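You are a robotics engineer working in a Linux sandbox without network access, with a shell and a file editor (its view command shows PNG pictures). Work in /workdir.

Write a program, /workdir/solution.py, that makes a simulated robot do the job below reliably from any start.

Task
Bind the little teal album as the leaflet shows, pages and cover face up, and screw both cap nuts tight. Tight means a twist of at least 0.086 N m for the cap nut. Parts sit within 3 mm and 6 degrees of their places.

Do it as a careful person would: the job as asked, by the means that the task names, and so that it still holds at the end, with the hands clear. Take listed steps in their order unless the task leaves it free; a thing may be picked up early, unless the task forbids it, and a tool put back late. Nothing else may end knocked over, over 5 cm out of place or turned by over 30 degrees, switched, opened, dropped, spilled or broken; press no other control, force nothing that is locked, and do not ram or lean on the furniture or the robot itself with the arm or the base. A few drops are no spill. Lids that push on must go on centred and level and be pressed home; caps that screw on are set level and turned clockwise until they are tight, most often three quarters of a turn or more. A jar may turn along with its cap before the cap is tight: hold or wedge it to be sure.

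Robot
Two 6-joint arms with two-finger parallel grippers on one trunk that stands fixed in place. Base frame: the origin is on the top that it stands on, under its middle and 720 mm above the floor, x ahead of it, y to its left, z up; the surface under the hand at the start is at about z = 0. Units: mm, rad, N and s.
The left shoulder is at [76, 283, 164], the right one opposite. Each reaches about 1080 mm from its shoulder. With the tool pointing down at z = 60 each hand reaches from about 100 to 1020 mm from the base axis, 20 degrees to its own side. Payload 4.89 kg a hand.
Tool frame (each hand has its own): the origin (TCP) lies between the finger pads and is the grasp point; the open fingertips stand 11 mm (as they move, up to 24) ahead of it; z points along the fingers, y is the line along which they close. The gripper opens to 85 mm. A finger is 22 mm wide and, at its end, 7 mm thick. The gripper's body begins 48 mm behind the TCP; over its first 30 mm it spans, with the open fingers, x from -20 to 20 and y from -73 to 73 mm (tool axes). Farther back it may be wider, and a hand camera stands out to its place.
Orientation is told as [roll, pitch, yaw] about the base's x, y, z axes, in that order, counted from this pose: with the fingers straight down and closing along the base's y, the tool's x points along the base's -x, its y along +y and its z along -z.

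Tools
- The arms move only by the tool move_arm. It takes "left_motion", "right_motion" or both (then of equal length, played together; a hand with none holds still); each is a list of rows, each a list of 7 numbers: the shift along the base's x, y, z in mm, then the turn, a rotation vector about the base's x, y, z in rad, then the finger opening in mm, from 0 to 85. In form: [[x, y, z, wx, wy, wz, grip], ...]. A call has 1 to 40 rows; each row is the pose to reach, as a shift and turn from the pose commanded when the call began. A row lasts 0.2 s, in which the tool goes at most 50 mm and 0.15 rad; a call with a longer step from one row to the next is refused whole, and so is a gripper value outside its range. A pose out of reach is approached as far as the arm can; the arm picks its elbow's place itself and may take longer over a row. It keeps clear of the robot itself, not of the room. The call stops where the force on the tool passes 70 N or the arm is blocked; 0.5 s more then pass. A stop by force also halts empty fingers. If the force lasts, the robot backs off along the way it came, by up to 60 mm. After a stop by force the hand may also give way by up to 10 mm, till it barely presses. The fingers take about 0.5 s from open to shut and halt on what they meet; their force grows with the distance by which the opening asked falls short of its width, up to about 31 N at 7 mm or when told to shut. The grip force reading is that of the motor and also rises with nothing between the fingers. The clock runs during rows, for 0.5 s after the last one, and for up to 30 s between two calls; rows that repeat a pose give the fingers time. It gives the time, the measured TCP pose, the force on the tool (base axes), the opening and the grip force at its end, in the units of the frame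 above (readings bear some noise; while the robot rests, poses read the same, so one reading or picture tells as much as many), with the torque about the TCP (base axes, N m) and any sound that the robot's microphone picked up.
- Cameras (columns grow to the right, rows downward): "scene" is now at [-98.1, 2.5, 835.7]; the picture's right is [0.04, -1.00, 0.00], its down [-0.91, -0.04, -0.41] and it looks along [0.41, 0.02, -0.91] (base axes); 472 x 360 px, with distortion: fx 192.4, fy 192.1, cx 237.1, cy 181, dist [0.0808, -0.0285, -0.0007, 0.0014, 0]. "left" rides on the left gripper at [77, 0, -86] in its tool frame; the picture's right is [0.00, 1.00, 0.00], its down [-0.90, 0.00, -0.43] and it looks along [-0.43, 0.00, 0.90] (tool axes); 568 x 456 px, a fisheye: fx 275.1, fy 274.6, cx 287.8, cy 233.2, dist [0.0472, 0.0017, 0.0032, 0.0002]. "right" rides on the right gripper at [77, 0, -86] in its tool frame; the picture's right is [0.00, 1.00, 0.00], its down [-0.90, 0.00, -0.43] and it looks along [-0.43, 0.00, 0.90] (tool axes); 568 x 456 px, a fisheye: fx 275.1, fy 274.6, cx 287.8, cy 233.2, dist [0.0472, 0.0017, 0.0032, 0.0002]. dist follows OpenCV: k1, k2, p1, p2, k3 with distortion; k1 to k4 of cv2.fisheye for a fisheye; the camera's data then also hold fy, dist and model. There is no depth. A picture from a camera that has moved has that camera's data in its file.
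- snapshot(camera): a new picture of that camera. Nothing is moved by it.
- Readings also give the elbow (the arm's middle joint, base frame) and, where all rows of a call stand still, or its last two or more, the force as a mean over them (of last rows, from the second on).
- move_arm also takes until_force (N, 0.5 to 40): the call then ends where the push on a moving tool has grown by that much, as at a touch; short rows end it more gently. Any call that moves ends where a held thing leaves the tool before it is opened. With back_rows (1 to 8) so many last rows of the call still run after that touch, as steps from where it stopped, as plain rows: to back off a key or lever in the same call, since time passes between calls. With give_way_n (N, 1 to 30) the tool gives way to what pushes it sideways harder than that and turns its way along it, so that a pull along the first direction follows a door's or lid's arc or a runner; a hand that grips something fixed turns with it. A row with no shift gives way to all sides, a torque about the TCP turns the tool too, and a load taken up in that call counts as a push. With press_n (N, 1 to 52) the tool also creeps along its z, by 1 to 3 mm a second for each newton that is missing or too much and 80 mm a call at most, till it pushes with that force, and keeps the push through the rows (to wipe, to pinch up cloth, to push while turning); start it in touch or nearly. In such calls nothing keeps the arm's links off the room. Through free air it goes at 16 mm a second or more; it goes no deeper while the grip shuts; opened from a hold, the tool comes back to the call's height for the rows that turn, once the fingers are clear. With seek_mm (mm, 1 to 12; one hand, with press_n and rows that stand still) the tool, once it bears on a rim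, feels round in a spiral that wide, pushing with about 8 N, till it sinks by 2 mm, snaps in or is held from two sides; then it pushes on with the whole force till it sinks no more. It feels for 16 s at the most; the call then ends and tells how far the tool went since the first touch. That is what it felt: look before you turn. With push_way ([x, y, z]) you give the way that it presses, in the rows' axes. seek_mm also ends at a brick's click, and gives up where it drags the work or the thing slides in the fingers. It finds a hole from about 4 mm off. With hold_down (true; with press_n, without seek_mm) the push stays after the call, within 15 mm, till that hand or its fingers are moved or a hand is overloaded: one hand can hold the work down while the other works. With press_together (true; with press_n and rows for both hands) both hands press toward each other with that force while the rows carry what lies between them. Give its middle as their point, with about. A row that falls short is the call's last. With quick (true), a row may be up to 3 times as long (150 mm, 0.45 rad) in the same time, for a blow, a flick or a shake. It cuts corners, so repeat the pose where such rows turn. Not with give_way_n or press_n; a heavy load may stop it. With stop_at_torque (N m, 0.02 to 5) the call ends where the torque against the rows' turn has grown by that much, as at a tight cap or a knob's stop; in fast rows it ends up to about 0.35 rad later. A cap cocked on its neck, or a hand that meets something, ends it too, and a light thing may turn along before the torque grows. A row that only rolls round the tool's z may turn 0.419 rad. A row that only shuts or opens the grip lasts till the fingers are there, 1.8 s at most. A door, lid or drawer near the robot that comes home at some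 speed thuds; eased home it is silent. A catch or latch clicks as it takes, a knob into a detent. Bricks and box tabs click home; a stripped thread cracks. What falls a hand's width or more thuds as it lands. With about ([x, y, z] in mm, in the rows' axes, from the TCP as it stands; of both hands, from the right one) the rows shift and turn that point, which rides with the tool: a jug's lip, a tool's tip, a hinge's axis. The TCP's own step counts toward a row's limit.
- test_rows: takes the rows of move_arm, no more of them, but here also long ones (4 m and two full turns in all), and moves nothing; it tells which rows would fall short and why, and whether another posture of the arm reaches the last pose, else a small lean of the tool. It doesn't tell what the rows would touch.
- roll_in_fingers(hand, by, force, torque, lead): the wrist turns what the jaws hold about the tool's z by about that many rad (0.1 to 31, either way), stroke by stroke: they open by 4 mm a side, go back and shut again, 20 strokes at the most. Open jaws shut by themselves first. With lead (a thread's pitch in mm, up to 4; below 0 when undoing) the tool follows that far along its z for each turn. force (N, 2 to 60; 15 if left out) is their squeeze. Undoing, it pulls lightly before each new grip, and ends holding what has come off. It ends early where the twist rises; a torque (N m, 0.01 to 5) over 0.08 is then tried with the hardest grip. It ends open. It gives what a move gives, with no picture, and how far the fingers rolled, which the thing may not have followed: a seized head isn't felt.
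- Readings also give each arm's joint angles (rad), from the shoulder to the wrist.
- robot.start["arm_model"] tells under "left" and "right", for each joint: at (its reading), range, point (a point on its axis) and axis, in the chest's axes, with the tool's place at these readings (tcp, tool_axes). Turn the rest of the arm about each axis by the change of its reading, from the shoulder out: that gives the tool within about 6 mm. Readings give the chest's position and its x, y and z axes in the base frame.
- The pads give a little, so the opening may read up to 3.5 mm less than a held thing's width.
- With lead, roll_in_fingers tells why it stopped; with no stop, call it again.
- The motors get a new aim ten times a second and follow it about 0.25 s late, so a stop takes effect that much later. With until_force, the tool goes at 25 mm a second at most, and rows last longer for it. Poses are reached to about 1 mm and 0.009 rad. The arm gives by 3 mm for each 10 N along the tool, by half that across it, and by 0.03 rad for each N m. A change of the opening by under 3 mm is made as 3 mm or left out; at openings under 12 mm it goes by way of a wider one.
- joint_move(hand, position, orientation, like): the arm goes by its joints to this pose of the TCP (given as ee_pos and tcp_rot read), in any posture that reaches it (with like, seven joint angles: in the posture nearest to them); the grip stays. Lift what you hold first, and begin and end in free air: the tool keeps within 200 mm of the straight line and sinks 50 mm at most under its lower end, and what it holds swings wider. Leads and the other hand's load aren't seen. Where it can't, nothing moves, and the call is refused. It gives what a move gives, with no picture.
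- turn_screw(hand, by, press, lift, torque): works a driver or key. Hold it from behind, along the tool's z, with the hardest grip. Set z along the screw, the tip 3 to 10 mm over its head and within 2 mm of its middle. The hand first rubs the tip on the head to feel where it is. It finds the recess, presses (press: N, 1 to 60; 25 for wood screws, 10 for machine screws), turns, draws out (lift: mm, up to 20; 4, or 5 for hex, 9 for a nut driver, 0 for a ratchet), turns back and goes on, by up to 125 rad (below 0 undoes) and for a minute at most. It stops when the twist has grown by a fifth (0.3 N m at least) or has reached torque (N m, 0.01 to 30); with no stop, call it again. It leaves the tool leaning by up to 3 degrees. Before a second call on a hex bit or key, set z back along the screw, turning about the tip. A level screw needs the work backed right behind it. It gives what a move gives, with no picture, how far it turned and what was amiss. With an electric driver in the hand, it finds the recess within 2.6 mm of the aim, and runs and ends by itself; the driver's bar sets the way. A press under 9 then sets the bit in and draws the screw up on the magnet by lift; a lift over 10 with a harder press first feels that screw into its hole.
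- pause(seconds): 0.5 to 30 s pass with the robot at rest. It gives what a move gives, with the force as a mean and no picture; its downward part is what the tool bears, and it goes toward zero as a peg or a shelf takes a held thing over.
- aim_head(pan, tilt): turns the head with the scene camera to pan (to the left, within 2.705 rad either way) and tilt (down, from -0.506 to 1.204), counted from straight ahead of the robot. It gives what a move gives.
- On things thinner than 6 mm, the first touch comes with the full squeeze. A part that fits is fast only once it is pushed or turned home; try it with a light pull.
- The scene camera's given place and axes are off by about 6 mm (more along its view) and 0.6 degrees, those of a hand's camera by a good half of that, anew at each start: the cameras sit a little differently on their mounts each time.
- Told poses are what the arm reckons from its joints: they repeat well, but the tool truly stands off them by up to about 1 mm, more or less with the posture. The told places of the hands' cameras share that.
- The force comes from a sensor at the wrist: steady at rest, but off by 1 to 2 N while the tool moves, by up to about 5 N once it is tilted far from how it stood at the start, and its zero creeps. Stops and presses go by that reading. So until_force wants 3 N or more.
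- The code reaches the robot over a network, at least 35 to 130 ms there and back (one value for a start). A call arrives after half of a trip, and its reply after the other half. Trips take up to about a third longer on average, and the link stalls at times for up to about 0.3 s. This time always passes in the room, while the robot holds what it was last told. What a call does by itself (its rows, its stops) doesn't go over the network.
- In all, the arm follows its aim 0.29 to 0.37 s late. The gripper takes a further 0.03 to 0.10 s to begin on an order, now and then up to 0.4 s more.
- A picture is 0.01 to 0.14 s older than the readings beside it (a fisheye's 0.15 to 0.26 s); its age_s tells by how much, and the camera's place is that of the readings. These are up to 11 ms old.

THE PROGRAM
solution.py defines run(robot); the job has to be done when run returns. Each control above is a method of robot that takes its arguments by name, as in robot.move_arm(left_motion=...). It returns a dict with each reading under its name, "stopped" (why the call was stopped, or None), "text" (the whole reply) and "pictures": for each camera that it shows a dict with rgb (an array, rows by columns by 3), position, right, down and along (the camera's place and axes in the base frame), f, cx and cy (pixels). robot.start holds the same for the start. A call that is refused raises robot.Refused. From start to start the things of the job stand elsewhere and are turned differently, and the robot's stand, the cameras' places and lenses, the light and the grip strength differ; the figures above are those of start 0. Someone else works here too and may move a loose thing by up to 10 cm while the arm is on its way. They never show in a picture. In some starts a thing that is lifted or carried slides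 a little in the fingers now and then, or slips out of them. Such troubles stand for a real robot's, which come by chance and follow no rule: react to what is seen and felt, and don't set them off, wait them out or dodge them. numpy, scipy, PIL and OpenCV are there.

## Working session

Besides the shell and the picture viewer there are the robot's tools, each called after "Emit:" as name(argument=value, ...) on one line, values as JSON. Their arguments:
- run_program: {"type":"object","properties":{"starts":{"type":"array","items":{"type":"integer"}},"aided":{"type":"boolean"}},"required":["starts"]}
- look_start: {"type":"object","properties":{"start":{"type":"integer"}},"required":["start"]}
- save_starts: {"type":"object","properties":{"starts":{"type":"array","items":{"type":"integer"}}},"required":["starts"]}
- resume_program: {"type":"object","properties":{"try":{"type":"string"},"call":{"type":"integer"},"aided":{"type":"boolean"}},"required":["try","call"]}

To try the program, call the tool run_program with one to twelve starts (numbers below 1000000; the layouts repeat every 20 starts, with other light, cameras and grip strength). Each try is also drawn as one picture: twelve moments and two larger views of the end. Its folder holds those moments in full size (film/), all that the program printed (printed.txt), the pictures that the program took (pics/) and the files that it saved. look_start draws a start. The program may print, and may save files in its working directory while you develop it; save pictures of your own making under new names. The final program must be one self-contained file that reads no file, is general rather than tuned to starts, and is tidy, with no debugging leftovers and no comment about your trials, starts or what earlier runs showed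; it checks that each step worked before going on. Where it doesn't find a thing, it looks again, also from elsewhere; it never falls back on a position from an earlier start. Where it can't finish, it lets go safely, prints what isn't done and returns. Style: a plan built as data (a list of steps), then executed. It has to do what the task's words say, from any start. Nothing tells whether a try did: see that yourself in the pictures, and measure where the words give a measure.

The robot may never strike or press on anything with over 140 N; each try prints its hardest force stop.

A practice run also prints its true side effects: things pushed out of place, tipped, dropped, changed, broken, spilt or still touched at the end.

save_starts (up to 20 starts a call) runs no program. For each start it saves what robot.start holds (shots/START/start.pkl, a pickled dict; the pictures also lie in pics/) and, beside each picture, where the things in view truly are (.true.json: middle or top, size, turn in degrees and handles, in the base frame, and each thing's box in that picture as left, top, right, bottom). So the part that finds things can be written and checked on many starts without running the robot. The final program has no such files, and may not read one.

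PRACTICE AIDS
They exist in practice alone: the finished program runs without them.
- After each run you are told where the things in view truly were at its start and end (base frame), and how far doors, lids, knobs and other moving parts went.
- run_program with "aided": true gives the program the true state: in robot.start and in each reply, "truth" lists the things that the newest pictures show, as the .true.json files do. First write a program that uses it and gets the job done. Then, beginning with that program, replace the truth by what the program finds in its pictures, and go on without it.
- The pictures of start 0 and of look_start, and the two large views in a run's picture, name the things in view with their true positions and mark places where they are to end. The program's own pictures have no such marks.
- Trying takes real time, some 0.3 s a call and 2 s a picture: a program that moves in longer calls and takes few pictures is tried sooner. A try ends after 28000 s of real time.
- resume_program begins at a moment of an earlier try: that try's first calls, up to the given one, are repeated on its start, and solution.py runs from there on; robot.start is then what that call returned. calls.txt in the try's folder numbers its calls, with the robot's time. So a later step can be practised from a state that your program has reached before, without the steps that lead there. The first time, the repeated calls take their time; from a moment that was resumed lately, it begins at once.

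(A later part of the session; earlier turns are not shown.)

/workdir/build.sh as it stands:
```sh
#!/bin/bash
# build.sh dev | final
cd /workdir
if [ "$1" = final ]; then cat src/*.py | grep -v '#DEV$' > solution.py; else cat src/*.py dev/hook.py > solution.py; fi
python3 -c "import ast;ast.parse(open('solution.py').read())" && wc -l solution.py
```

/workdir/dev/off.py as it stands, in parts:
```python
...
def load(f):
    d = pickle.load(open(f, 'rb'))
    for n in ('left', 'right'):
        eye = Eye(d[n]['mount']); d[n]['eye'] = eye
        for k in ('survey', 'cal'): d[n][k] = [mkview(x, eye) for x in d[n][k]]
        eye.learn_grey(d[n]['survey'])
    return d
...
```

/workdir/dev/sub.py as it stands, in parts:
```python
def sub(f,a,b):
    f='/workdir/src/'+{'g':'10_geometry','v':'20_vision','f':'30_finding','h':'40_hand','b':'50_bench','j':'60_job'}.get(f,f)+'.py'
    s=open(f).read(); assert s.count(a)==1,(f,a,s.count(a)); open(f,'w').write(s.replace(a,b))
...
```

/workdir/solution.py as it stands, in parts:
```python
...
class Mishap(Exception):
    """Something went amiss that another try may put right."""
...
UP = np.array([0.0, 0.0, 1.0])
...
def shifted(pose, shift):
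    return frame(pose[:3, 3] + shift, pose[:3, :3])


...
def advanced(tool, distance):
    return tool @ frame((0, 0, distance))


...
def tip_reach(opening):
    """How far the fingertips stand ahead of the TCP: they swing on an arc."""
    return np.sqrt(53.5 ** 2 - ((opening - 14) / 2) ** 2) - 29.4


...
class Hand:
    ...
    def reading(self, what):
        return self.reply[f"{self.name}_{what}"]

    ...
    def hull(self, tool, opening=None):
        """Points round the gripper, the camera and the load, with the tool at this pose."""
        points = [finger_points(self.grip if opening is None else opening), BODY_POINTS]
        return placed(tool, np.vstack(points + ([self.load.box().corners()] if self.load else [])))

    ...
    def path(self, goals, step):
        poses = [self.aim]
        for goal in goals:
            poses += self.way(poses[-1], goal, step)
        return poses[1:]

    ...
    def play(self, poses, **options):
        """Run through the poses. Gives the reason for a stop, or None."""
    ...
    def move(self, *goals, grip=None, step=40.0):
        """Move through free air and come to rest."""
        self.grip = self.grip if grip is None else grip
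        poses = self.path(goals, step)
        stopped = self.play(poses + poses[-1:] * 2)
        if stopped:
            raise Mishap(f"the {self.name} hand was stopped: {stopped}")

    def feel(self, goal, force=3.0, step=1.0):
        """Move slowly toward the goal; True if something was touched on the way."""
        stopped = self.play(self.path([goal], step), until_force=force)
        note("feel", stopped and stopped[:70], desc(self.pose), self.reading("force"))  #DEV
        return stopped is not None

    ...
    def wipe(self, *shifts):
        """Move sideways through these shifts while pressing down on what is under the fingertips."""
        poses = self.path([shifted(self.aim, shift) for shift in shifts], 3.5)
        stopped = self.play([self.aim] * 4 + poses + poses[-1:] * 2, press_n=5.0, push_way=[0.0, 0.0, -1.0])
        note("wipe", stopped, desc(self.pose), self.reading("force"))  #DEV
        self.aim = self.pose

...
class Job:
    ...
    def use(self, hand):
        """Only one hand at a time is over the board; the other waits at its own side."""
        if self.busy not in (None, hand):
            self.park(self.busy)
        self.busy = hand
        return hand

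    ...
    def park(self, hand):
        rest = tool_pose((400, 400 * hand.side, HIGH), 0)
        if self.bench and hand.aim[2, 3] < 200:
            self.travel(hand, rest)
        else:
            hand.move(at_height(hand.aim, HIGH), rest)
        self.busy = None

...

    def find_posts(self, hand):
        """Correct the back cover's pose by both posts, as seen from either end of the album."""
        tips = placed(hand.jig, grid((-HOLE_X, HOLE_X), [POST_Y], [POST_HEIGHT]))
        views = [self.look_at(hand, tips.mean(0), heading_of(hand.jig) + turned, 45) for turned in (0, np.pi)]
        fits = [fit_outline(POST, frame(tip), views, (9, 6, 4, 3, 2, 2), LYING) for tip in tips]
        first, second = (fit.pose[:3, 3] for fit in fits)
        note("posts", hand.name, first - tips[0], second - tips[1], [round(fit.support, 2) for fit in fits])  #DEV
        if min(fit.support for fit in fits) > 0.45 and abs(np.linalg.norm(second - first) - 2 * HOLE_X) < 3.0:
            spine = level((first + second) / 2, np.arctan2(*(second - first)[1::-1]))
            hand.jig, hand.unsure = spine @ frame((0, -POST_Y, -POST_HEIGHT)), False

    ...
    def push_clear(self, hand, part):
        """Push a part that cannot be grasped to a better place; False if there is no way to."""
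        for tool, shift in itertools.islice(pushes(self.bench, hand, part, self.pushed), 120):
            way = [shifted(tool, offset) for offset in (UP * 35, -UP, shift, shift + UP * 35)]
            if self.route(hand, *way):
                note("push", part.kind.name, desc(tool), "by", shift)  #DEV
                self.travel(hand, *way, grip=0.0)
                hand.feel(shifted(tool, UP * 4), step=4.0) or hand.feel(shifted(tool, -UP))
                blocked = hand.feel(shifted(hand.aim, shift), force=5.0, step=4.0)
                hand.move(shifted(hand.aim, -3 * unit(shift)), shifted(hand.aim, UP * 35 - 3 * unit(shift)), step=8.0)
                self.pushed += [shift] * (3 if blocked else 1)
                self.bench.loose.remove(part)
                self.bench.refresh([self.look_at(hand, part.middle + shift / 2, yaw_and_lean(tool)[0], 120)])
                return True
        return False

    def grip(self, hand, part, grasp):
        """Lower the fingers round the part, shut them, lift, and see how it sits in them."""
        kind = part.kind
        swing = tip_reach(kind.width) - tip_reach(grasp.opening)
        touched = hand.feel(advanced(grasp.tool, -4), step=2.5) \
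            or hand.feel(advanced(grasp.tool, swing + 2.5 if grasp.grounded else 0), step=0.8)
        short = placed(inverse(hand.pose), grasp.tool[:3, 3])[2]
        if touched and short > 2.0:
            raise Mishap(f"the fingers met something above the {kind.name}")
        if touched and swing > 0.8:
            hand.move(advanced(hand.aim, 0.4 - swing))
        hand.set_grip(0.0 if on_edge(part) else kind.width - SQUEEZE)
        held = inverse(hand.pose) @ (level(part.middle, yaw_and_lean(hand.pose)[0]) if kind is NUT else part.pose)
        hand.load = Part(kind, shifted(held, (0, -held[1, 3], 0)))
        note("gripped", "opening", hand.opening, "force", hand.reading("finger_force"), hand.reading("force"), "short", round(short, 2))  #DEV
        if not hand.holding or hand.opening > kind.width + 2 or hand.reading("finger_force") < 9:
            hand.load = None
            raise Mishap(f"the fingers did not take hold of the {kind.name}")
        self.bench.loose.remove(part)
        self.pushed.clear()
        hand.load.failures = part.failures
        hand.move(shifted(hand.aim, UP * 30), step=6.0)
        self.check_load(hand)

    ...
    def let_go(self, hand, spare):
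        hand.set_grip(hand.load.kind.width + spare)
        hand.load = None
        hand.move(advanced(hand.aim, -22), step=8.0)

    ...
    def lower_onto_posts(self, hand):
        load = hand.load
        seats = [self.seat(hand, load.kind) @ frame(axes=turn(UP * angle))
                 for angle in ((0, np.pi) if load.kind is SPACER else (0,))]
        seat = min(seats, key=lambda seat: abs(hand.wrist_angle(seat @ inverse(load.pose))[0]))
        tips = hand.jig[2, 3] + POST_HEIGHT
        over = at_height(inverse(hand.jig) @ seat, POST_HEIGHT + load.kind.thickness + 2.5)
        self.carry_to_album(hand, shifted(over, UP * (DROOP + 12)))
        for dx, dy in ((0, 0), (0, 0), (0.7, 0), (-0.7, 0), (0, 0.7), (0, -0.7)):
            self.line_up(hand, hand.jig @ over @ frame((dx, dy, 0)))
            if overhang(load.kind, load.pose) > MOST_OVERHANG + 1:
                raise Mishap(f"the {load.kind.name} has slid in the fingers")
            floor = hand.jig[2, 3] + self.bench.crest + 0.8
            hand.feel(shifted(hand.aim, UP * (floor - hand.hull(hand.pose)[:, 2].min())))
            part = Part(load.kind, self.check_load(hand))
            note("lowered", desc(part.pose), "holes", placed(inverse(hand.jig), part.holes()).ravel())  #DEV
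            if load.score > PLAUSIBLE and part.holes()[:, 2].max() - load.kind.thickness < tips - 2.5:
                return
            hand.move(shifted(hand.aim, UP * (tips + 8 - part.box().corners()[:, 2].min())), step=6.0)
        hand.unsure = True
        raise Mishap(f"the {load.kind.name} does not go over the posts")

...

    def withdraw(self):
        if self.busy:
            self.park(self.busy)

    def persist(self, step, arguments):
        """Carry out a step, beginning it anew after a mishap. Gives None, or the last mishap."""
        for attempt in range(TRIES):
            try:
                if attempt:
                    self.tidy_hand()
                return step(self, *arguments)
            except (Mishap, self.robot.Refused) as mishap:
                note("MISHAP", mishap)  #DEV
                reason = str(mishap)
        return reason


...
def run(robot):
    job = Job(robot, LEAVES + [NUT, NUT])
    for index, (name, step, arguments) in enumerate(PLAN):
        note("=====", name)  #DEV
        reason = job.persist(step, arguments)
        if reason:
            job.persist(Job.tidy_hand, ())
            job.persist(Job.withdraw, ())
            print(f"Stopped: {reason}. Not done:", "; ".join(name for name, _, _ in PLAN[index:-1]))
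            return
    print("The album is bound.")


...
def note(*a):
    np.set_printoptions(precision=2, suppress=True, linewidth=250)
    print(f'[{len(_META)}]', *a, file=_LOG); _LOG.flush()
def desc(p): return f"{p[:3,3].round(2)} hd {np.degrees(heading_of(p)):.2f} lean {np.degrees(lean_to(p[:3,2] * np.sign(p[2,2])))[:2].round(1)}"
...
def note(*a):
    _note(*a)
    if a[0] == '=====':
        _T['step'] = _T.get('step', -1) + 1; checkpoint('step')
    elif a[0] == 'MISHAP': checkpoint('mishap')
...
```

```bash
cd /workdir && ls runs | tail -12; cat dev/lg.sh; dev/lg.sh 045_start97 . 170 | sed -n 120,215p
```

```text
043_start87
044_start84
045_start88
045_start89
045_start90
045_start91
045_start92
045_start93
045_start94
045_start95
045_start96
045_start97
#!/bin/bash
# lg.sh run [from-pattern] : compact log
f=/workdir/runs/$1/log.txt
if [ -n "$2" ]; then sed -n "/$2/,\$p" $f; else cat $f; fi | sed -E 's/ +/ /g; s/\[ /[/g; s/ \]/]/g; s/stopped in row ([0-9]+) \((left|right) hand\): the force on the tool changed by as mu?c?h? /TOUCH /' | cut -c1-${3:-190}
[63] feel TOUCH [385.95 -28.06 25.1] hd 90.22 lean [8.9 0.1] [-0.2, 0.9, -0.1]
[63] gripped opening 55.8 force 19.3 [-0.8, 1.8, 2.1] short -2.08
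[64] in hand [0.27 0.08 -19.51] hd 0.16 lean [0.4 -9.7] 0.92 was [0.14 0. -19.74] hd -0.04 lean [0. -9.3] opening 55.8
[65] board watch ['right'] [-1.41 0.93 -0.] hd -0.09 lean [0. 0.] 0.93 0.95 [0.86 1. nan 1.]
[66] in hand [0.26 0.06 -19.55] hd 0.17 lean [0.6 -9.9] 0.94 was [0.27 0.08 -19.51] hd 0.16 lean [0.4 -9.7] opening 55.8
[67] in hand [0.26 0.04 -19.59] hd 0.16 lean [0.7 -9.9] 0.94 was [0.26 0.06 -19.55] hd 0.17 lean [0.6 -9.9] opening 55.8
[67] line up [-0.21 -0.38 0.35 0.01 -0.38 0.17] nudge [0. 0. 0.]
[67] feel TOUCH [299.45 -68.16 54.5] hd 89.59 lean [9.7 0.4] [0.1, 1.3, -0.2]
[68] in hand [0.24 0.03 -19.65] hd 0.16 lean [0.8 -10.1] 0.95 was [0.26 0.04 -19.59] hd 0.16 lean [0.7 -9.9] opening 55.8
[68] lowered [299.73 -64.72 35.03] hd -90.20 lean [-0.4 -0.4] holes [-40.45 20.19 26.1 39.55 19.97 26.61]
[69] in hand [0.23 0.02 -19.64] hd 0.17 lean [0.8 -10.2] 0.95 was [0.24 0.03 -19.65] hd 0.16 lean [0.8 -10.1] opening 55.8
[69] line up [0.33 0.11 0.04 -0.12 0.11 0.24] nudge [0. 0. 0.]
[69] feel TOUCH [299.75 -68.76 55.1] hd 89.99 lean [10.2 0.9] [0.2, 0.7, 0.7]
[70] in hand [0.24 -0.01 -19.75] hd 0.16 lean [1.2 -10.5] 0.9 was [0.23 0.02 -19.64] hd 0.17 lean [0.8 -10.2] opening 55.8
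[70] lowered [299.66 -65.46 35.43] hd -89.70 lean [-0.2 -0.2] holes [-39.88 19.78 26.55 40.12 20.25 26.87]
[71] in hand [0.25 -0.03 -19.8] hd 0.17 lean [1.4 -10.6] 0.89 was [0.24 -0.01 -19.75] hd 0.16 lean [1.2 -10.5] opening 55.8
[71] line up [-0.79 -0.18 0.41 -0.59 -0.18 0.8] nudge [0. 0. 0.]
[72] in hand [0.27 -0.05 -19.87] hd 0.18 lean [1.5 -10.6] 0.88 was [0.25 -0.03 -19.8] hd 0.17 lean [1.4 -10.6] opening 55.8
[72] line up [-0.18 -0.26 -0.04 0.01 -0.27 0.28] nudge [-0.42 -0.11 0.]
[72] feel TOUCH [299.95 -69.46 55.4] hd 89.42 lean [10.8 1.3] [0.2, 1.0, -0.1]
[73] in hand [0.22 -0.07 -19.88] hd 0.19 lean [1.8 -10.8] 0.86 was [0.27 -0.05 -19.87] hd 0.18 lean [1.5 -10.6] opening 55.8
[73] lowered [299.74 -65.62 35.47] hd -90.15 lean [-0. -0.4] holes [-39.57 20.17 26.8 40.43 20.02 26.83]
[74] in hand [0.3 -0.1 -20.] hd 0.19 lean [2. -10.9] 0.86 was [0.22 -0.07 -19.88] hd 0.19 lean [1.8 -10.8] opening 55.8
[74] line up [-0.09 -0.06 0.4 0.05 -0.06 0.34] nudge [0. 0. 0.]
[74] feel TOUCH [300.35 -68.36 54.8] hd 89.30 lean [10.8 1.8] [0.1, 1.0, 0.3]
[75] in hand [0.27 -0.11 -20.04] hd 0.18 lean [2.2 -11.] 0.86 was [0.3 -0.1 -20.] hd 0.19 lean [2. -10.9] opening 55.8
[75] lowered [300.05 -64.58 35.01] hd -90.12 lean [-0.2 -0.3] holes [-40.62 20.46 26.21 39.38 20.34 26.43]
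[76] in hand [0.31 -0.13 -20.1] hd 0.18 lean [2.3 -11.] 0.87 was [0.27 -0.11 -20.04] hd 0.18 lean [2.2 -11.] opening 55.8
[76] line up [0.24 -0.36 -0.23 0.4 -0.36 -0.45] nudge [0. 0. 0.]
[77] in hand [0.27 -0.13 -20.08] hd 0.19 lean [2.4 -11.1] 0.86 was [0.31 -0.13 -20.1] hd 0.18 lean [2.3 -11.] opening 55.8
[77] line up [-0.54 -0.49 0.56 -1.1 -0.49 0.36] nudge [0.19 -0.22 0.]
[78] in hand [0.28 -0.15 -20.1] hd 0.18 lean [2.5 -11.1] 0.87 was [0.27 -0.13 -20.08] hd 0.19 lean [2.4 -11.1] opening 55.8
[78] line up [-0.04 0.55 0.16 0.11 0.55 -0.06] nudge [-0.3 -0.51 0.]
[79] in hand [0.3 -0.15 -20.09] hd 0.19 lean [2.5 -11.1] 0.87 was [0.28 -0.15 -20.1] hd 0.18 lean [2.5 -11.1] opening 55.8
[79] line up [-0.13 0.09 0.14 0.01 0.09 -0.09] nudge [-0.28 -0.18 0.]
[79] feel TOUCH [301.25 -68.76 55.] hd 89.19 lean [10.8 2.3] [-0.1, 1.6, -0.2]
[80] in hand [0.29 -0.14 -20.1] hd 0.19 lean [2.6 -11.1] 0.88 was [0.3 -0.15 -20.09] hd 0.19 lean [2.5 -11.1] opening 55.8
[80] lowered [300.63 -65.08 35.24] hd -90.13 lean [-0.2 -0.2] holes [-40.12 21.05 26.37 39.88 20.92 26.63]
[81] in hand [0.34 -0.15 -20.11] hd 0.19 lean [2.6 -11.1] 0.87 was [0.29 -0.14 -20.1] hd 0.19 lean [2.6 -11.1] opening 55.8
[81] line up [-0. -0.5 -0.34 -0.35 -0.51 0.24] nudge [0. 0. 0.]
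[82] in hand [0.32 -0.16 -20.16] hd 0.19 lean [2.7 -11.1] 0.85 was [0.34 -0.15 -20.11] hd 0.19 lean [2.6 -11.1] opening 55.8
[82] line up [0.45 0.25 -0.42 0.1 0.25 0.18] nudge [-0.1 -0.3 0.]
[83] in hand [0.32 -0.16 -20.13] hd 0.19 lean [2.7 -11.1] 0.87 was [0.32 -0.16 -20.16] hd 0.19 lean [2.7 -11.1] opening 55.8
[83] line up [0.47 0.17 0.03 0.12 0.17 0.64] nudge [0.06 -0.15 0.]
[83] feel TOUCH [299.75 -69.46 55.7] hd 89.53 lean [11.4 2.6] [-0.2, 1.0, 0.3]
[84] in hand [0.36 -0.18 -20.21] hd 0.20 lean [2.8 -11.3] 0.85 was [0.32 -0.16 -20.13] hd 0.19 lean [2.7 -11.1] opening 55.8
[84] lowered [298.91 -65.54 36.12] hd -89.73 lean [0.1 -0.2] holes [-39.79 19.05 27.48 40.21 19.47 27.28]
[84] MISHAP the cream page does not go over the posts
 <cp 7 t=423.9>
[85] board watch ['right'] [-1.4 0.96 -0.] hd -0.09 lean [0. 0.] 0.93 0.95 [0.86 1. nan 1.]
[85] lay down cream page [385.46 -64.95 7.8] hd -89.91 lean [0. 0.] on edge False
[85] feel None [386.95 -68.46 36.2] hd 88.90 lean [11.3 2.8] [0.1, 1.3, -0.3]
[85] feel TOUCH [386.75 -68.06 29.] hd 88.90 lean [11.3 2.8] [0.1, 0.9, 0.4]
[86] inspect cream page [387.23 -63.61 8.41] hd -90.18 lean [0.9 -0.7] 1.0 
[86] grasp [387.12 -25.79 27.41] hd -90.29 lean [-8.2 -0.7] open 64.0 grounded True cost 1.22
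[87] last look [387.68 -66.36 7.12] hd -90.34 lean [2.6 12.] 0.05
[87] gone cream page [387.23 -63.61 8.41] hd -90.18 lean [0.9 -0.7] 0.06
[87] found cream page [419.66 -100.98 8.96] hd -89.69 lean [-0. 1.1] 0.99
[87] MISHAP the cream page has moved
 <cp 8 t=448.9>
[88] board watch ['left'] [-1.43 0.72 -0.] hd 0.00 lean [0. -0.] 0.9 0.86 [0.87 0.77 1. nan]
[89] inspect cream page [419.35 -100.97 8.44] hd -89.60 lean [0.9 -0.5] 1.0 
[89] grasp [419. -73.12 27.28] hd -89.68 lean [-8.3 -0.5] open 64.0 grounded True cost 1.14
[90] last look [419.56 -101.09 8.56] hd -89.59 lean [0.8 0.1] 1.0
[90] feel None [419.1 -72.5 31.] hd -89.87 lean [-8.3 -0.4] [-0.4, -0.1, 0.6]
[90] feel TOUCH [419.4 -73.4 26.1] hd -89.87 lean [-8.3 -0.4] [-0.9, -0.3, 1.6]
[90] gripped opening 55.8 force 19.3 [-0.8, -0.8, 3.8] short -1.33
[91] in hand [-25.08 0.14 -23.23] hd -179.92 lean [-0. -8.9] 0.92 was [-24.56 0. -23.32] hd 179.82 lean [-0.2 -9.] opening 55.8
[92] board watch ['left'] [-1.52 0.53 0.] hd -0.03 lean [0. -0.] 0.9 0.96 [0.87 1. 1. nan]
[93] in hand [-25.1 0.18 -23.24] hd -179.87 lean [0.1 -9.] 0.92 was [-25.08 0.14 -23.23] hd -179.92 lean [-0. -8.9] opening 55.8
[94] in hand [-25.13 0.14 -23.26] hd -179.90 lean [0. -9.] 0.93 was [-25.1 0.18 -23.24] hd -179.87 lean [0.1 -9.] opening 55.8
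[94] line up [-0.11 -0.42 0.14 0.16 -0.42 -0.09] nudge [0. 0. 0.]
[94] feel TOUCH [300.9 -36.1 47.5] hd -90.39 lean [-9.2 -0.2] [-0.3, -0.6, 1.2]
[95] in hand [-25.13 0.17 -23.31] hd -179.86 lean [0.1 -9.1] 0.82 was [-25.13 0.14 -23.26] hd -179.90 lean [0. -9.] opening 55.8
[95] lowered [301.07 -64.39 28.53] hd -90.17 lean [-0.1 -0.3] holes [-39.98 20.48 18.87 40.02 20.27 18.98]
[96] on posts? [301.73 -63.55 22.97] hd -89.34 lean [0.7 0.7] 0.94 rise [1.51 0.51]
[96] feel TOUCH [320.5 -64.4 45.4] hd 90.10 lean [0.1 0.1] [0.0, -0.4, 2.3]
[96] ===== thread the front cover onto the posts
 <cp 9 t=497.0>
[97] inspect front cover [291.5 -393.04 19.18] hd -88.02 lean [0.1 0.2] 0.98 
[97] grasp [291.7 -397.45 34.1] hd 91.93 lean [15. 0.7] open 65.0 grounded False cost 0.83
[98] last look [291.49 -393.52 19.26] hd -87.99 lean [-0.2 -0.3] 0.98
[98] feel None [291.8 -398. 37.3] hd 91.94 lean [14.5 0.8] [0.0, 0.4, 1.3]
[98] feel None [291.9 -397.3 33.3] hd 91.94 lean [14.4 0.8] [-0.3, 0.0, 1.1]
[98] gripped opening 56.9 force 20.0 [-0.3, 0.2, 1.4] short -0.69
[99] in hand [-0.22 0.26 -14.59] hd -0.02 lean [0.1 -14.7] 0.89 was [-0.46 0. -14.79] hd -0.04 lean [-0.1 -14.8] opening 56.9
[100] board watch ['left'] [-1.54 0.53 0.] hd -0.04 lean [0. -0.] 0.9 0.96 [0.87 1. 1. nan]
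[101] in hand [-0.09 0.21 -14.59] hd -0.02 lean [0.2 -14.7] 0.87 was [-0.22 0.26 -14.59] hd -0.02 lean [0.1 -14.7] opening 56.9
[102] in hand [-0.1 0.22 -14.48] hd -0.07 lean [0.1 -14.6] 0.87 was [-0.09 0.21 -14.59] hd -0.02 lean [0.2 -14.7] opening 56.9
[102] line up [-0.15 -0.02 -0.5 -0.26 -0.02 0.1] nudge [0. 0. 0.]
[102] feel None [300.9 -68.2 45.1] hd 89.99 lean [14.7 0.3] [0.0, 0.1, 1.3]
[103] in hand [-0.22 0.25 -14.41] hd -0.03 lean [0.1 -14.7] 0.86 was [-0.1 0.22 -14.48] hd -0.07 lean [0.1 -14.6] opening 56.9
[103] lowered [300.77 -64.24 31.18] hd -89.93 lean [0.1 0.2] holes [-40.22 20.02 21.46 39.78 20.15 21.35]
[104] on posts? [301.16 -64.25 24.96] hd -89.95 lean [0.6 -0.6] 0.81 rise [0.9 0.01]
[104] ===== screw the first cap nut tight
 <cp 10 t=531.8>
```

```bash
cd /workdir && for r in runs/045_*; do echo "== $r"; grep -h "roll" $r/log.txt 2>/dev/null | cut -c1-150; done | head -80
```

```text
== runs/045_start88
[85] roll 13.998 6 0.1376  [320.27 -24.16  54.1 ] hd 138.52 lean [ 1.1 -0.2] 
[85] roll 13.998 6 0.1376  [320.27 -24.56  53.4 ] hd 138.17 lean [-0.7  0.1] 
[85] roll 9.687 6 0.1376 the twist at the wrist rose to the torque asked for [320.17 -24.86  50.4 ] hd -125.40 lean [0.2 0.2] 
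[85] roll 0.0 2 0.1376 the twist at the wrist rose to the torque asked for [320.17 -24.66  52.3 ] hd -148.20 lean [0.2 0.2] 
[103] roll 13.998 6 0.1376  [ 320.87 -104.36   53.9 ] hd 129.81 lean [-0.2  0.8] 
[103] roll 13.998 6 0.1376  [ 320.67 -103.66   52.9 ] hd 129.29 lean [-0.7  0.4] 
[103] roll 10.734 6 0.1376 the twist at the wrist rose to the torque asked for [ 320.57 -105.26   51.3 ] hd -177.02 lean [-0.2 -0.1] 
[103] roll 0.017 2 0.1376 the twist at the wrist rose to the torque asked for [ 319.77 -104.96   51.4 ] hd -161.89 lean [-0.1 -0.2] 
== runs/045_start89
[83] roll 13.998 6 0.1376  [320.03  73.82  54.7 ] hd 146.42 lean [0.  0.1] 
[83] roll 13.998 6 0.1376  [319.93  75.22  54.3 ] hd 146.31 lean [1.  0.4] 
[83] roll 9.774 6 0.1376 the twist at the wrist rose to the torque asked for [319.53  74.62  52.7 ] hd -114.40 lean [ 0.2 -0.6] 
[83] roll 0.017 2 0.1376 the twist at the wrist rose to the torque asked for [320.43  74.72  53.  ] hd -136.91 lean [ 0.1 -0.1] 
[94] roll 13.998 6 0.1376  [320.43  -5.58  55.7 ] hd 139.84 lean [-0.5  0.6] 
[94] roll 13.998 6 0.1376  [319.83  -5.58  52.7 ] hd 139.89 lean [0.8 0.1] 
[94] roll 10.21 6 0.1376 the twist at the wrist rose to the torque asked for [319.73  -4.38  52.1 ] hd -128.32 lean [-0.4 -0.5] 
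[94] roll 0.017 2 0.1376 the twist at the wrist rose to the torque asked for [320.53  -4.68  51.4 ] hd -144.19 lean [-0.3  0.1] 
== runs/045_start90
[81] roll 13.998 6 0.1376  [320.87 -24.72  53.1 ] hd 138.29 lean [-0.9  0.5] 
[81] roll 13.998 6 0.1376  [319.67 -26.32  51.8 ] hd 138.52 lean [ 0.4 -0.5] 
[81] roll 10.193 6 0.1376 the twist at the wrist rose to the torque asked for [320.87 -25.12  50.9 ] hd -135.82 lean [-0.4 -0. ] 
[81] roll 0.017 2 0.1376 the twist at the wrist rose to the torque asked for [320.67 -25.42  51.6 ] hd -148.09 lean [-0.3 -0.1] 
[99] roll 13.998 6 0.1376  [ 320.87 -105.42   53.  ] hd 128.72 lean [0.1 0.3] 
[99] roll 13.998 6 0.1376  [ 319.97 -105.72   52.9 ] hd 128.78 lean [-0.5 -0.3] 
[99] roll 10.297 6 0.1376 the twist at the wrist rose to the torque asked for [ 319.57 -105.72   51.  ] hd -153.07 lean [-0.1  0.3] 
[99] roll 0.017 2 0.1376 the twist at the wrist rose to the torque asked for [ 320.37 -105.42   51.7 ] hd -154.22 lean [-0.1  0.3] 
== runs/045_start91
[81] roll 13.998 6 0.1376  [320.67 -24.66  55.2 ] hd 138.40 lean [-0.1 -0.6] 
[81] roll 13.998 6 0.1376  [320.77 -25.16  54.8 ] hd 137.89 lean [-0.1  0.9] 
[81] roll 9.687 6 0.1376 the twist at the wrist rose to the torque asked for [320.37 -26.06  52.8 ] hd -116.52 lean [ 0.7 -0.5] 
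[81] roll 0.0 2 0.1376 the twist at the wrist rose to the torque asked for [319.77 -25.16  53.  ] hd -145.91 lean [ 0.1 -0.1] 
[92] roll 13.998 6 0.1376  [ 320.67 -105.66   53.6 ] hd 129.18 lean [-0.2  0.6] 
[92] roll 13.998 6 0.1376  [ 320.47 -104.96   53.9 ] hd 129.41 lean [-0.  -0.2] 
[92] roll 10.14 6 0.1376 the twist at the wrist rose to the torque asked for [ 319.47 -105.86   52.  ] hd -135.77 lean [ 0.8 -0.3] 
[92] roll 0.0 2 0.1376 the twist at the wrist rose to the torque asked for [ 320.07 -104.96   52.1 ] hd -153.82 lean [-0.1  0.1] 
== runs/045_start92
[81] roll 13.998 6 0.1376  [320.67 -26.56  54.3 ] hd 53.09 lean [-0.2  0.1] 
[81] roll 13.998 6 0.1376  [321.57 -26.26  53.4 ] hd 53.32 lean [ 0.6 -0.1] 
[81] roll 10.053 6 0.1376 the twist at the wrist rose to the torque asked for [321.17 -25.56  52.8 ] hd 131.81 lean [-0.6  0.2] 
[81] roll 0.017 2 0.1376 the twist at the wrist rose to the torque asked for [321.67 -26.16  52.2 ] hd 127.17 lean [-0.2  0. ] 
[96] roll 13.998 6 0.1376  [ 321.17 -105.26   54.4 ] hd 47.47 lean [-0.6 -0. ] 
[96] roll 13.998 6 0.1376  [ 321.77 -106.66   52.1 ] hd 47.47 lean [ 0.3 -0.5] 
[96] roll 10.716 6 0.1376 the twist at the wrist rose to the torque asked for [ 321.17 -105.76   50.7 ] hd 91.71 lean [-0.   0.4] 
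[96] roll 0.82 2 0.1376 the twist at the wrist rose to the torque asked for [ 320.47 -105.56   51.2 ] hd 135.37 lean [ 0. -0.] 
== runs/045_start93
[92] roll 13.998 6 0.1376  [319.52 -24.67  53.8 ] hd 138.12 lean [-0.  0.] 
[92] roll 13.998 6 0.1376  [321.02 -24.97  52.9 ] hd 138.40 lean [-0.8  0.4] 
[92] roll 9.791 6 0.1376 the twist at the wrist rose to the torque asked for [320.12 -23.67  51.1 ] hd -127.40 lean [-0.4  0.4] 
[92] roll 0.017 2 0.1376 the twist at the wrist rose to the torque asked for [319.72 -24.67  51.4 ] hd -147.11 lean [-0.   0.3] 
[108] roll 13.998 6 0.1376  [ 320.92 -105.77   54.2 ] hd 129.12 lean [ 0.  -0.3] 
[108] roll 13.998 6 0.1376  [ 320.22 -105.17   52.  ] hd 129.69 lean [0.1 0.6] 
[108] roll 10.245 6 0.1376 the twist at the wrist rose to the torque asked for [ 320.02 -104.97   50.5 ] hd -140.81 lean [ 0.  -0.9] 
[108] roll 0.017 2 0.1376 the twist at the wrist rose to the torque asked for [ 320.52 -104.77   51.9 ] hd -157.08 lean [ 0.1 -0.2] 
== runs/045_start94
[78] roll 13.998 6 0.1376  [321.36 -24.58  54.1 ] hd 137.89 lean [-0.5  0.3] 
[78] roll 13.998 6 0.1376  [320.16 -25.08  51.7 ] hd 138.29 lean [-0.4 -0.2] 
[78] roll 9.791 6 0.1376 the twist at the wrist rose to the torque asked for [320.26 -26.08  51.4 ] hd -131.30 lean [ 0.1 -0.5] 
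[78] roll 0.611 2 0.1376 the twist at the wrist rose to the torque asked for [319.96 -25.98  51.4 ] hd -133.13 lean [ 0.1 -0.1] 
[95] roll 13.998 6 0.1376  [ 319.66 -105.88   54.3 ] hd 129.52 lean [-0.1  0.3] 
[95] roll 13.998 6 0.1376  [ 319.66 -104.78   53.7 ] hd 129.58 lean [-0.7  0.3] 
[95] roll 10.612 6 0.1376 the twist at the wrist rose to the torque asked for [ 320.96 -105.78   52.3 ] hd 178.62 lean [0.  0.1] 
[95] roll 0.698 2 0.1376 the twist at the wrist rose to the torque asked for [ 320.06 -105.48   52.8 ] hd -140.64 lean [-0.1 -0.1] 
== runs/045_start95
[105] roll 13.998 6 0.1376  [319.94  25.33  58.2 ] hd 142.87 lean [0.1 0.1] 
[105] roll 13.998 6 0.1376  [320.64  24.53  53.  ] hd 142.59 lean [-0.1  0.7] 
[105] roll 10.856 6 0.1376 the twist at the wrist rose to the torque asked for [320.34  25.03  52.6 ] hd -159.49 lean [ 0.5 -0.2] 
[105] roll 6.004 7 0.1376  [320.44  24.43  52.3 ] hd -143.62 lean [ 0. -0.] 
[105] roll 2.653 4 0.1376 the twist at the wrist rose to the torque asked for [320.64  25.23  51.9 ] hd -132.90 lean [ 0.3 -0.3] 
[117] roll 13.998 6 0.1376  [320.64 -55.67  54.7 ] hd 135.08 lean [-0.1  0.5] 
[117] roll 13.998 6 0.1376  [319.44 -55.17  53.8 ] hd 135.08 lean [ 0.3 -0.7] 
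[117] roll 10.402 6 0.1376 the twist at the wrist rose to the torque asked for [320.74 -54.87  51.8 ] hd 177.19 lean [-0.1 -0.1] 
[117] roll 0.785 2 0.1376 the twist at the wrist rose to the torque asked for [319.84 -54.97  51.6 ] hd -136.68 lean [-0.  -0.3] 
== runs/045_start96
[89] roll 13.998 6 0.1376  [271.21  25.23  54.1 ] hd 147.00 lean [ 0.  -0.5] 
[89] roll 13.998 6 0.1376  [270.81  25.63  52.4 ] hd 147.00 lean [-0.3  0.8] 
[89] roll 9.687 6 0.1376 the twist at the wrist rose to the torque asked for [270.41  26.23  51.5 ] hd -116.63 lean [0.3 0.1] 
[89] roll 0.0 2 0.1376 the twist at the wrist rose to the torque asked for [270.11  25.53  52.1 ] hd -137.09 lean [ 0.2 -0. ] 
[101] roll 13.998 6 0.1376  [270.31 -54.67  53.8 ] hd 139.21 lean [-0.3  0.8] 
[101] roll 13.998 6 0.1376  [269.41 -54.37  53.4 ] hd 139.72 lean [ 0.4 -0. ] 
```

```bash
cd /workdir && ls shots | tr '\n' ' '; ls shots/0 shots/0/pics; python3 -c "
import json,glob
d=json.load(open(glob.glob('shots/3/pics/*scene.true.json')[0]))
print(json.dumps(d)[:2500])
"; ls runs/045_start88 runs/045_start88/pics | head -30
```

```text
0 1 10 11 12 13 14 15 16 17 18 19 2 3 4 5 6 7 8 9 shots/0:
pics
start.pkl

shots/0/pics:
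000_left.json
000_left.png
000_left.true.json
000_right.json
000_right.png
000_right.true.json
000_scene.json
000_scene.png
000_scene.true.json
{"time_s": 0.0, "things": [{"name": "yellow album page", "centre": [351.0, -259.0, 9.0], "size": [130.0, 56.0, 5.0], "yaw": 59.0, "tilt": 0, "foot_top_z": [6.0, 11.0], "box": [285, 186, 318, 210]}, {"name": "spacer strip", "centre": [300.0, 29.0, 8.0], "size": [130.0, 14.0, 3.0], "yaw": -174.0, "tilt": 0, "foot_top_z": [6.0, 9.0], "box": [234, 193, 239, 220]}, {"name": "pink album page", "centre": [364.0, 369.0, 11.0], "size": [130.0, 56.0, 5.0], "yaw": 160.0, "tilt": 12, "foot_top_z": [0.0, 22.0], "box": [148, 177, 174, 204]}, {"name": "spacer strip", "centre": [415.0, -354.0, 15.0], "size": [130.0, 14.0, 3.0], "yaw": -175.0, "tilt": 9, "foot_top_z": [3.0, 26.0], "box": [316, 175, 328, 197]}, {"name": "cream album page", "centre": [349.0, 100.0, 13.0], "size": [130.0, 56.0, 2.0], "yaw": 145.0, "tilt": 6, "foot_top_z": [6.0, 20.0], "box": [207, 181, 234, 209]}, {"name": "front cover", "centre": [290.0, -395.0, 18.0], "size": [134.0, 57.0, 3.0], "yaw": -88.0, "tilt": 0, "foot_top_z": [16.0, 19.0], "box": [320, 204, 356, 218]}, {"name": "cap nut", "centre": [224.0, -14.0, 12.0], "size": [18.0, 18.0, 12.0], "yaw": -30.0, "tilt": 0, "foot_top_z": [6.0, 18.0]}, {"name": "cap nut", "centre": [455.0, -451.0, 12.0], "size": [18.0, 18.0, 12.0], "yaw": 162.0, "tilt": 0, "foot_top_z": [6.0, 18.0]}, {"name": "album leaflet", "centre": [570.0, -65.0, 133.0], "size": [420.0, 193.0, 265.0], "yaw": -90.0, "tilt": 0, "foot_top_z": [0.0, 265.0], "box": [211, 105, 315, 176]}, {"name": "iron heat dial", "centre": [820.0, 45.0, 238.0], "handles": [[820.0, 45.0, 239.0]], "moves": "turns", "axis": [0.0, 0.0, -1.0], "pivot": [820.0, 45.0, 233.0], "now":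 0.0, "shut_open": [0.0, 270.0], "box": [233, 79, 242, 87]}, {"name": "iron", "centre": [820.0, 60.0, 235.0], "size": [280.0, 115.0, 151.0], "yaw": -90.0, "tilt": 0, "foot_top_z": [159.0, 311.0], "handles": [[820.0, 50.0, 288.0]], "box": [206, 66, 264, 106]}, {"name": "album project board", "centre": [340.0, -65.0, 8.0], "size": [880.0, 240.0, 16.0], "yaw": -90.0, "tilt": 0, "foot_top_z": [0.0, 16.0], "box": [152, 172, 367, 230]}, {"name": "back cover", "centre": [300.0, -65.0, 20.0], "size": [134.0, 57.0, 27.0], "yaw": -90.0, "tilt": 0, "foot_top_z": [6.0, 33.0], "box": [242, 199, 274, 214]}, {"name": "quilt square", "centre": [818.0, -382.0, 160.0], "corners": [[674.0, -534.0, 161.0], [977.0, -518.0, 167.0], [973.0, -210.0, 160.0], [669.0, -228.0, 163.0]], "top_z": 167.0, "own_corners": [[973.0, -210.0, 160.0], [669.0, -228.0, 16
runs/045_start88:
calls.txt
film
film.png
log.txt
meta.pkl
pics
printed.txt
solution.py
states.pkl

runs/045_start88/pics:
000_left.json
000_left.png
000_right.json
000_right.png
000_scene.json
000_scene.png
002_left.json
002_left.png
005_right.json
005_right.png
007_left.json
007_left.png
009_left.json
009_left.png
012_left.json
012_left.png
016_right.json
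016_right.png
```

```bash
cd /workdir && python3 - <<'E'
import json,cv2,numpy as np
tiles=[]
for s in range(20):
    d=json.load(open(f'shots/{s}/pics/000_scene.true.json'))
    b=[t for t in d['things'] if t['name']=='album leaflet'][0]['box']
    im=cv2.imread(f'shots/{s}/pics/000_scene.png')
    c=im[b[1]:b[3],b[0]:b[2]]
    c=cv2.resize(c,(380,260),interpolation=cv2.INTER_CUBIC)
    cv2.putText(c,str(s),(3,18),0,0.6,(0,0,255),2)
    tiles.append(c)
m=np.vstack([np.hstack(tiles[i*4:i*4+4]) for i in range(5)])
cv2.imwrite('m.png',m)
E
```

```text
(no output)
```

View /workdir/m.png

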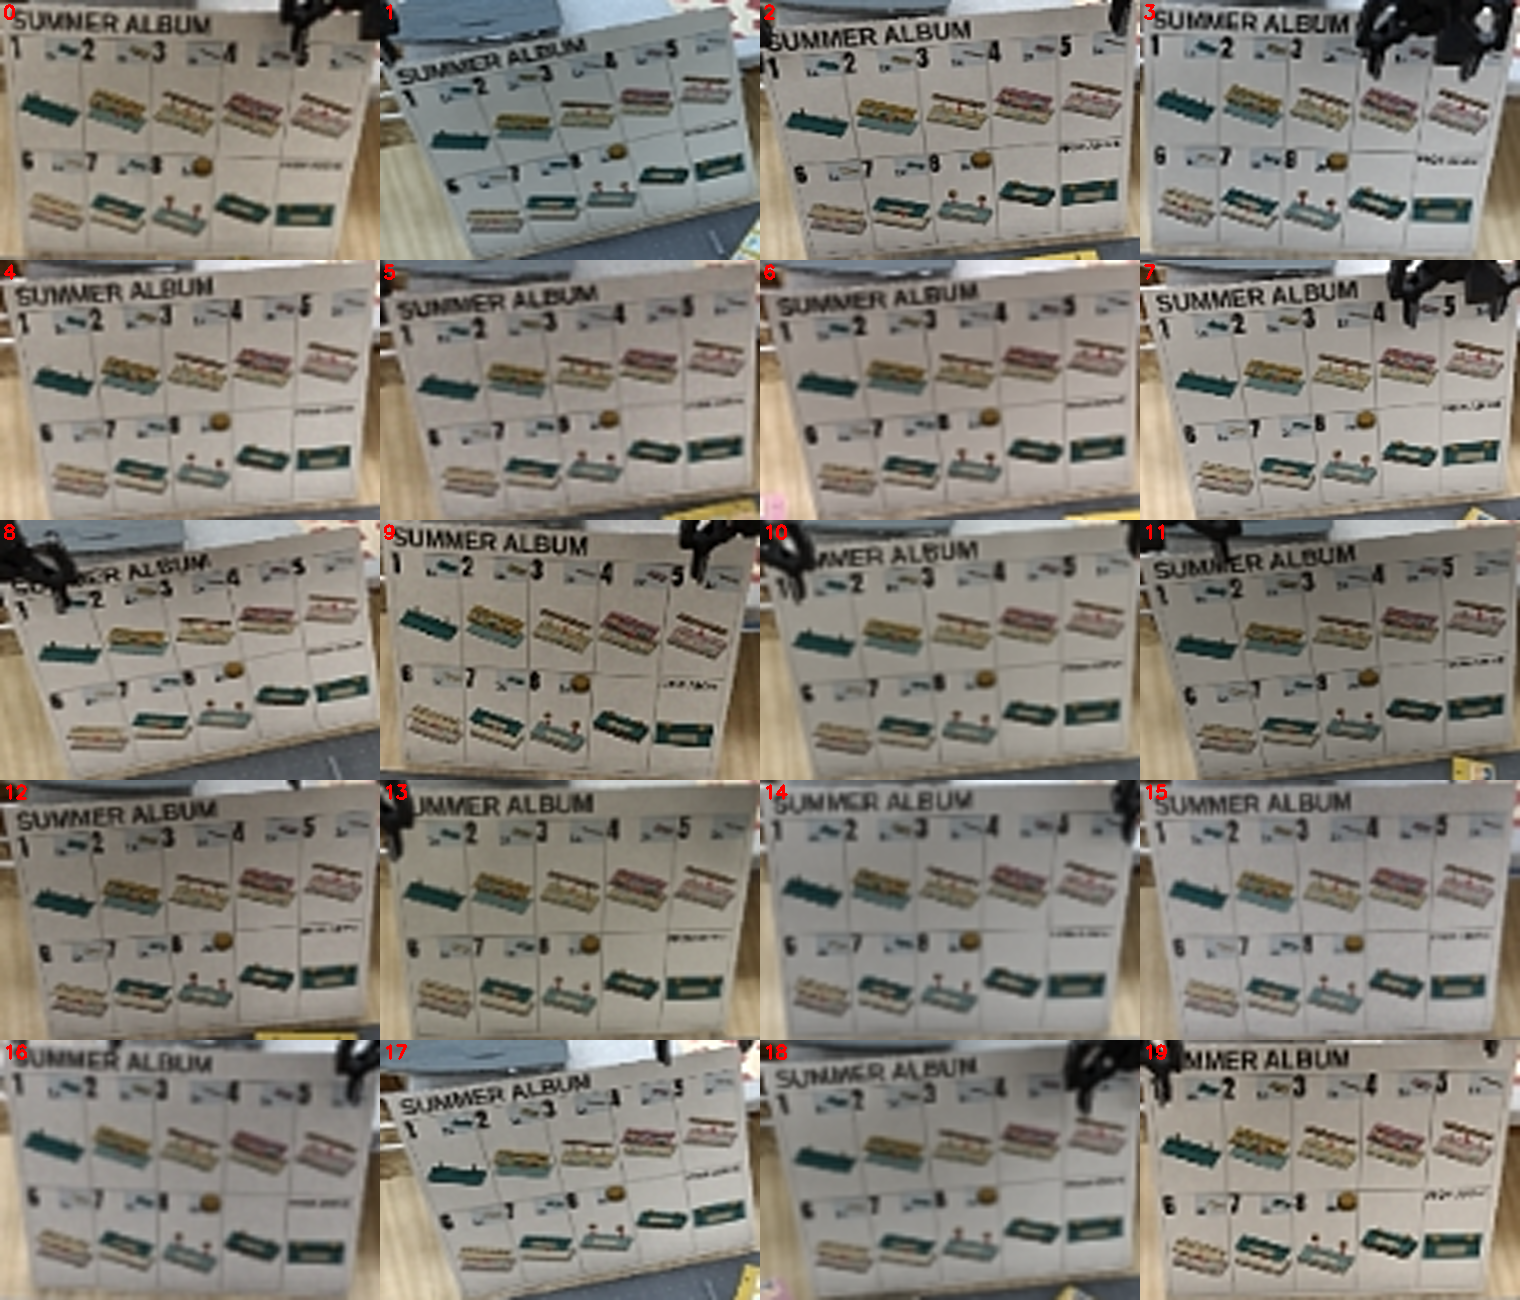

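```bash
cd /workdir && cat dev/sub.py && python3 - <<'E'
import sys; sys.path.insert(0,'dev')
from sub import *
sub('j','''        swing = tip_reach(kind.width) - tip_reach(grasp.opening)
''','''        lunge = tip_reach(kind.width) - tip_reach(grasp.opening)    # the tips go forward as they shut
''')
sub('j','advanced(grasp.tool, swing + 2.5 if','advanced(grasp.tool, lunge + 2.5 if')
sub('j','''        if touched and swing > 0.8:
            hand.move(advanced(hand.aim, 0.4 - swing))''','''        if touched and lunge > 0.8:
            hand.move(advanced(hand.aim, 0.4 - lunge))''')
sub('h','''        stopped = self.play([self.aim] * 4 + poses + poses[-1:] * 2, press_n=5.0, push_way=[0.0, 0.0, -1.0])
        note("wipe", stopped, desc(self.pose), self.reading("force"))  #DEV
''','''        self.play([self.aim] * 4 + poses + poses[-1:] * 2, press_n=5.0, push_way=[0.0, 0.0, -1.0])
        note("wipe", self.reply["stopped"], desc(self.pose), self.reading("force"))  #DEV
''')
sub('j','''    def find_posts(self, hand):''','''    def doubt_posts(self):
        for hand in self.hands:
            hand.unsure = True

    def find_posts(self, hand):''')
sub('j','''        hand.unsure = True
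        raise Mishap(f"the {load.kind.name} does not go over the posts")''','''        self.doubt_posts()
        raise Mishap(f"the {load.kind.name} does not go over the posts")''')
sub('j','''                self.pushed += [shift] * (3 if blocked else 1)
''','''                self.pushed += [shift] * (3 if blocked else 1)
                self.doubt_posts()    # the board may have slid along
''')
sub('j','''    def withdraw(self):
        if self.busy:
            self.park(self.busy)
''','''    # ------------------------------------------------------------ finishing

    def withdraw(self):
        if self.busy:
            self.park(self.busy)

    def release(self):
        """Set whatever is still held straight down."""
        for hand in self.hands:
            if hand.holding:
                self.use(hand).feel(shifted(hand.aim, -UP * hand.hull(hand.aim)[:, 2].min()), force=4.0, step=4.0)
                self.let_go(hand, 8.0)
''')
sub('j','''            except (Mishap, self.robot.Refused) as mishap:
                note("MISHAP", mishap)  #DEV
                reason = str(mishap)
''','''            except (Mishap, self.robot.Refused, ValueError) as mishap:
                note("MISHAP", mishap)  #DEV
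                reason = str(mishap)
                print(f"Setback: {reason}")
''')
sub('j','''            job.persist(Job.tidy_hand, ())
            job.persist(Job.withdraw, ())
''','''            for way_out in (Job.tidy_hand, Job.release, Job.withdraw):
                job.persist(way_out, ())
''')
E
./build.sh final; python3 -m pyflakes solution.py; python3 - <<'E'
import ast,re,collections
src=open('/workdir/solution.py').read()
t=ast.parse(src)
names=set()
for n in ast.walk(t):
    if isinstance(n,(ast.FunctionDef,ast.ClassDef)): names.add(n.name)
    if isinstance(n,ast.Assign):
        for x in n.targets:
            for y in ast.walk(x):
                if isinstance(y,ast.Name): names.add(y.id)
                if isinstance(y,ast.Attribute): names.add(y.attr)
for n in sorted(names):
    c=len(re.findall(r'\b'+n+r'\b',src))
    if c<2: print('once',n)
# unused locals
for f in ast.walk(t):
    if isinstance(f,ast.FunctionDef):
        st={n.id for n in ast.walk(f) if isinstance(n,ast.Name) and isinstance(n.ctx,ast.Store)}|{a.arg for a in f.args.args}
        ld={n.id for n in ast.walk(f) if isinstance(n,ast.Name) and isinstance(n.ctx,ast.Load)}
        u=st-ld-{'_','self'}
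        if u: print(f.name,u)
top={n.name for n in t.body if isinstance(n,(ast.FunctionDef,ast.ClassDef))}
for f in ast.walk(t):
    if isinstance(f,ast.FunctionDef):
        st={n.id for n in ast.walk(f) if isinstance(n,ast.Name) and isinstance(n.ctx,ast.Store)}|{a.arg for a in f.args.args}
        if st&top: print('shadow',f.name,st&top)
print(max(map(len,src.split('\n'))), sum(len(l)>125 for l in src.split('\n')))
print([w for w in ('note(','desc(','DEV','truth','open(') if w in src])
E
```

```text
def sub(f,a,b):
    f='/workdir/src/'+{'g':'10_geometry','v':'20_vision','f':'30_finding','h':'40_hand','b':'50_bench','j':'60_job'}.get(f,f)+'.py'
    s=open(f).read(); assert s.count(a)==1,(f,a,s.count(a)); open(f,'w').write(s.replace(a,b))
def between(f,a,z,b):
    """replace from the start of a up to (not including) z"""
    f='/workdir/src/'+{'g':'10_geometry','v':'20_vision','f':'30_finding','h':'40_hand','b':'50_bench','j':'60_job'}.get(f,f)+'.py'
    s=open(f).read(); assert s.count(a)==1,(f,a,s.count(a)); i=s.index(a); k=s.index(z,i+len(a)) if z else len(s)
    open(f,'w').write(s[:i]+b+s[k:])
1859 solution.py
once run
134 3
['truth']
python3.13: No module named pyflakes
```

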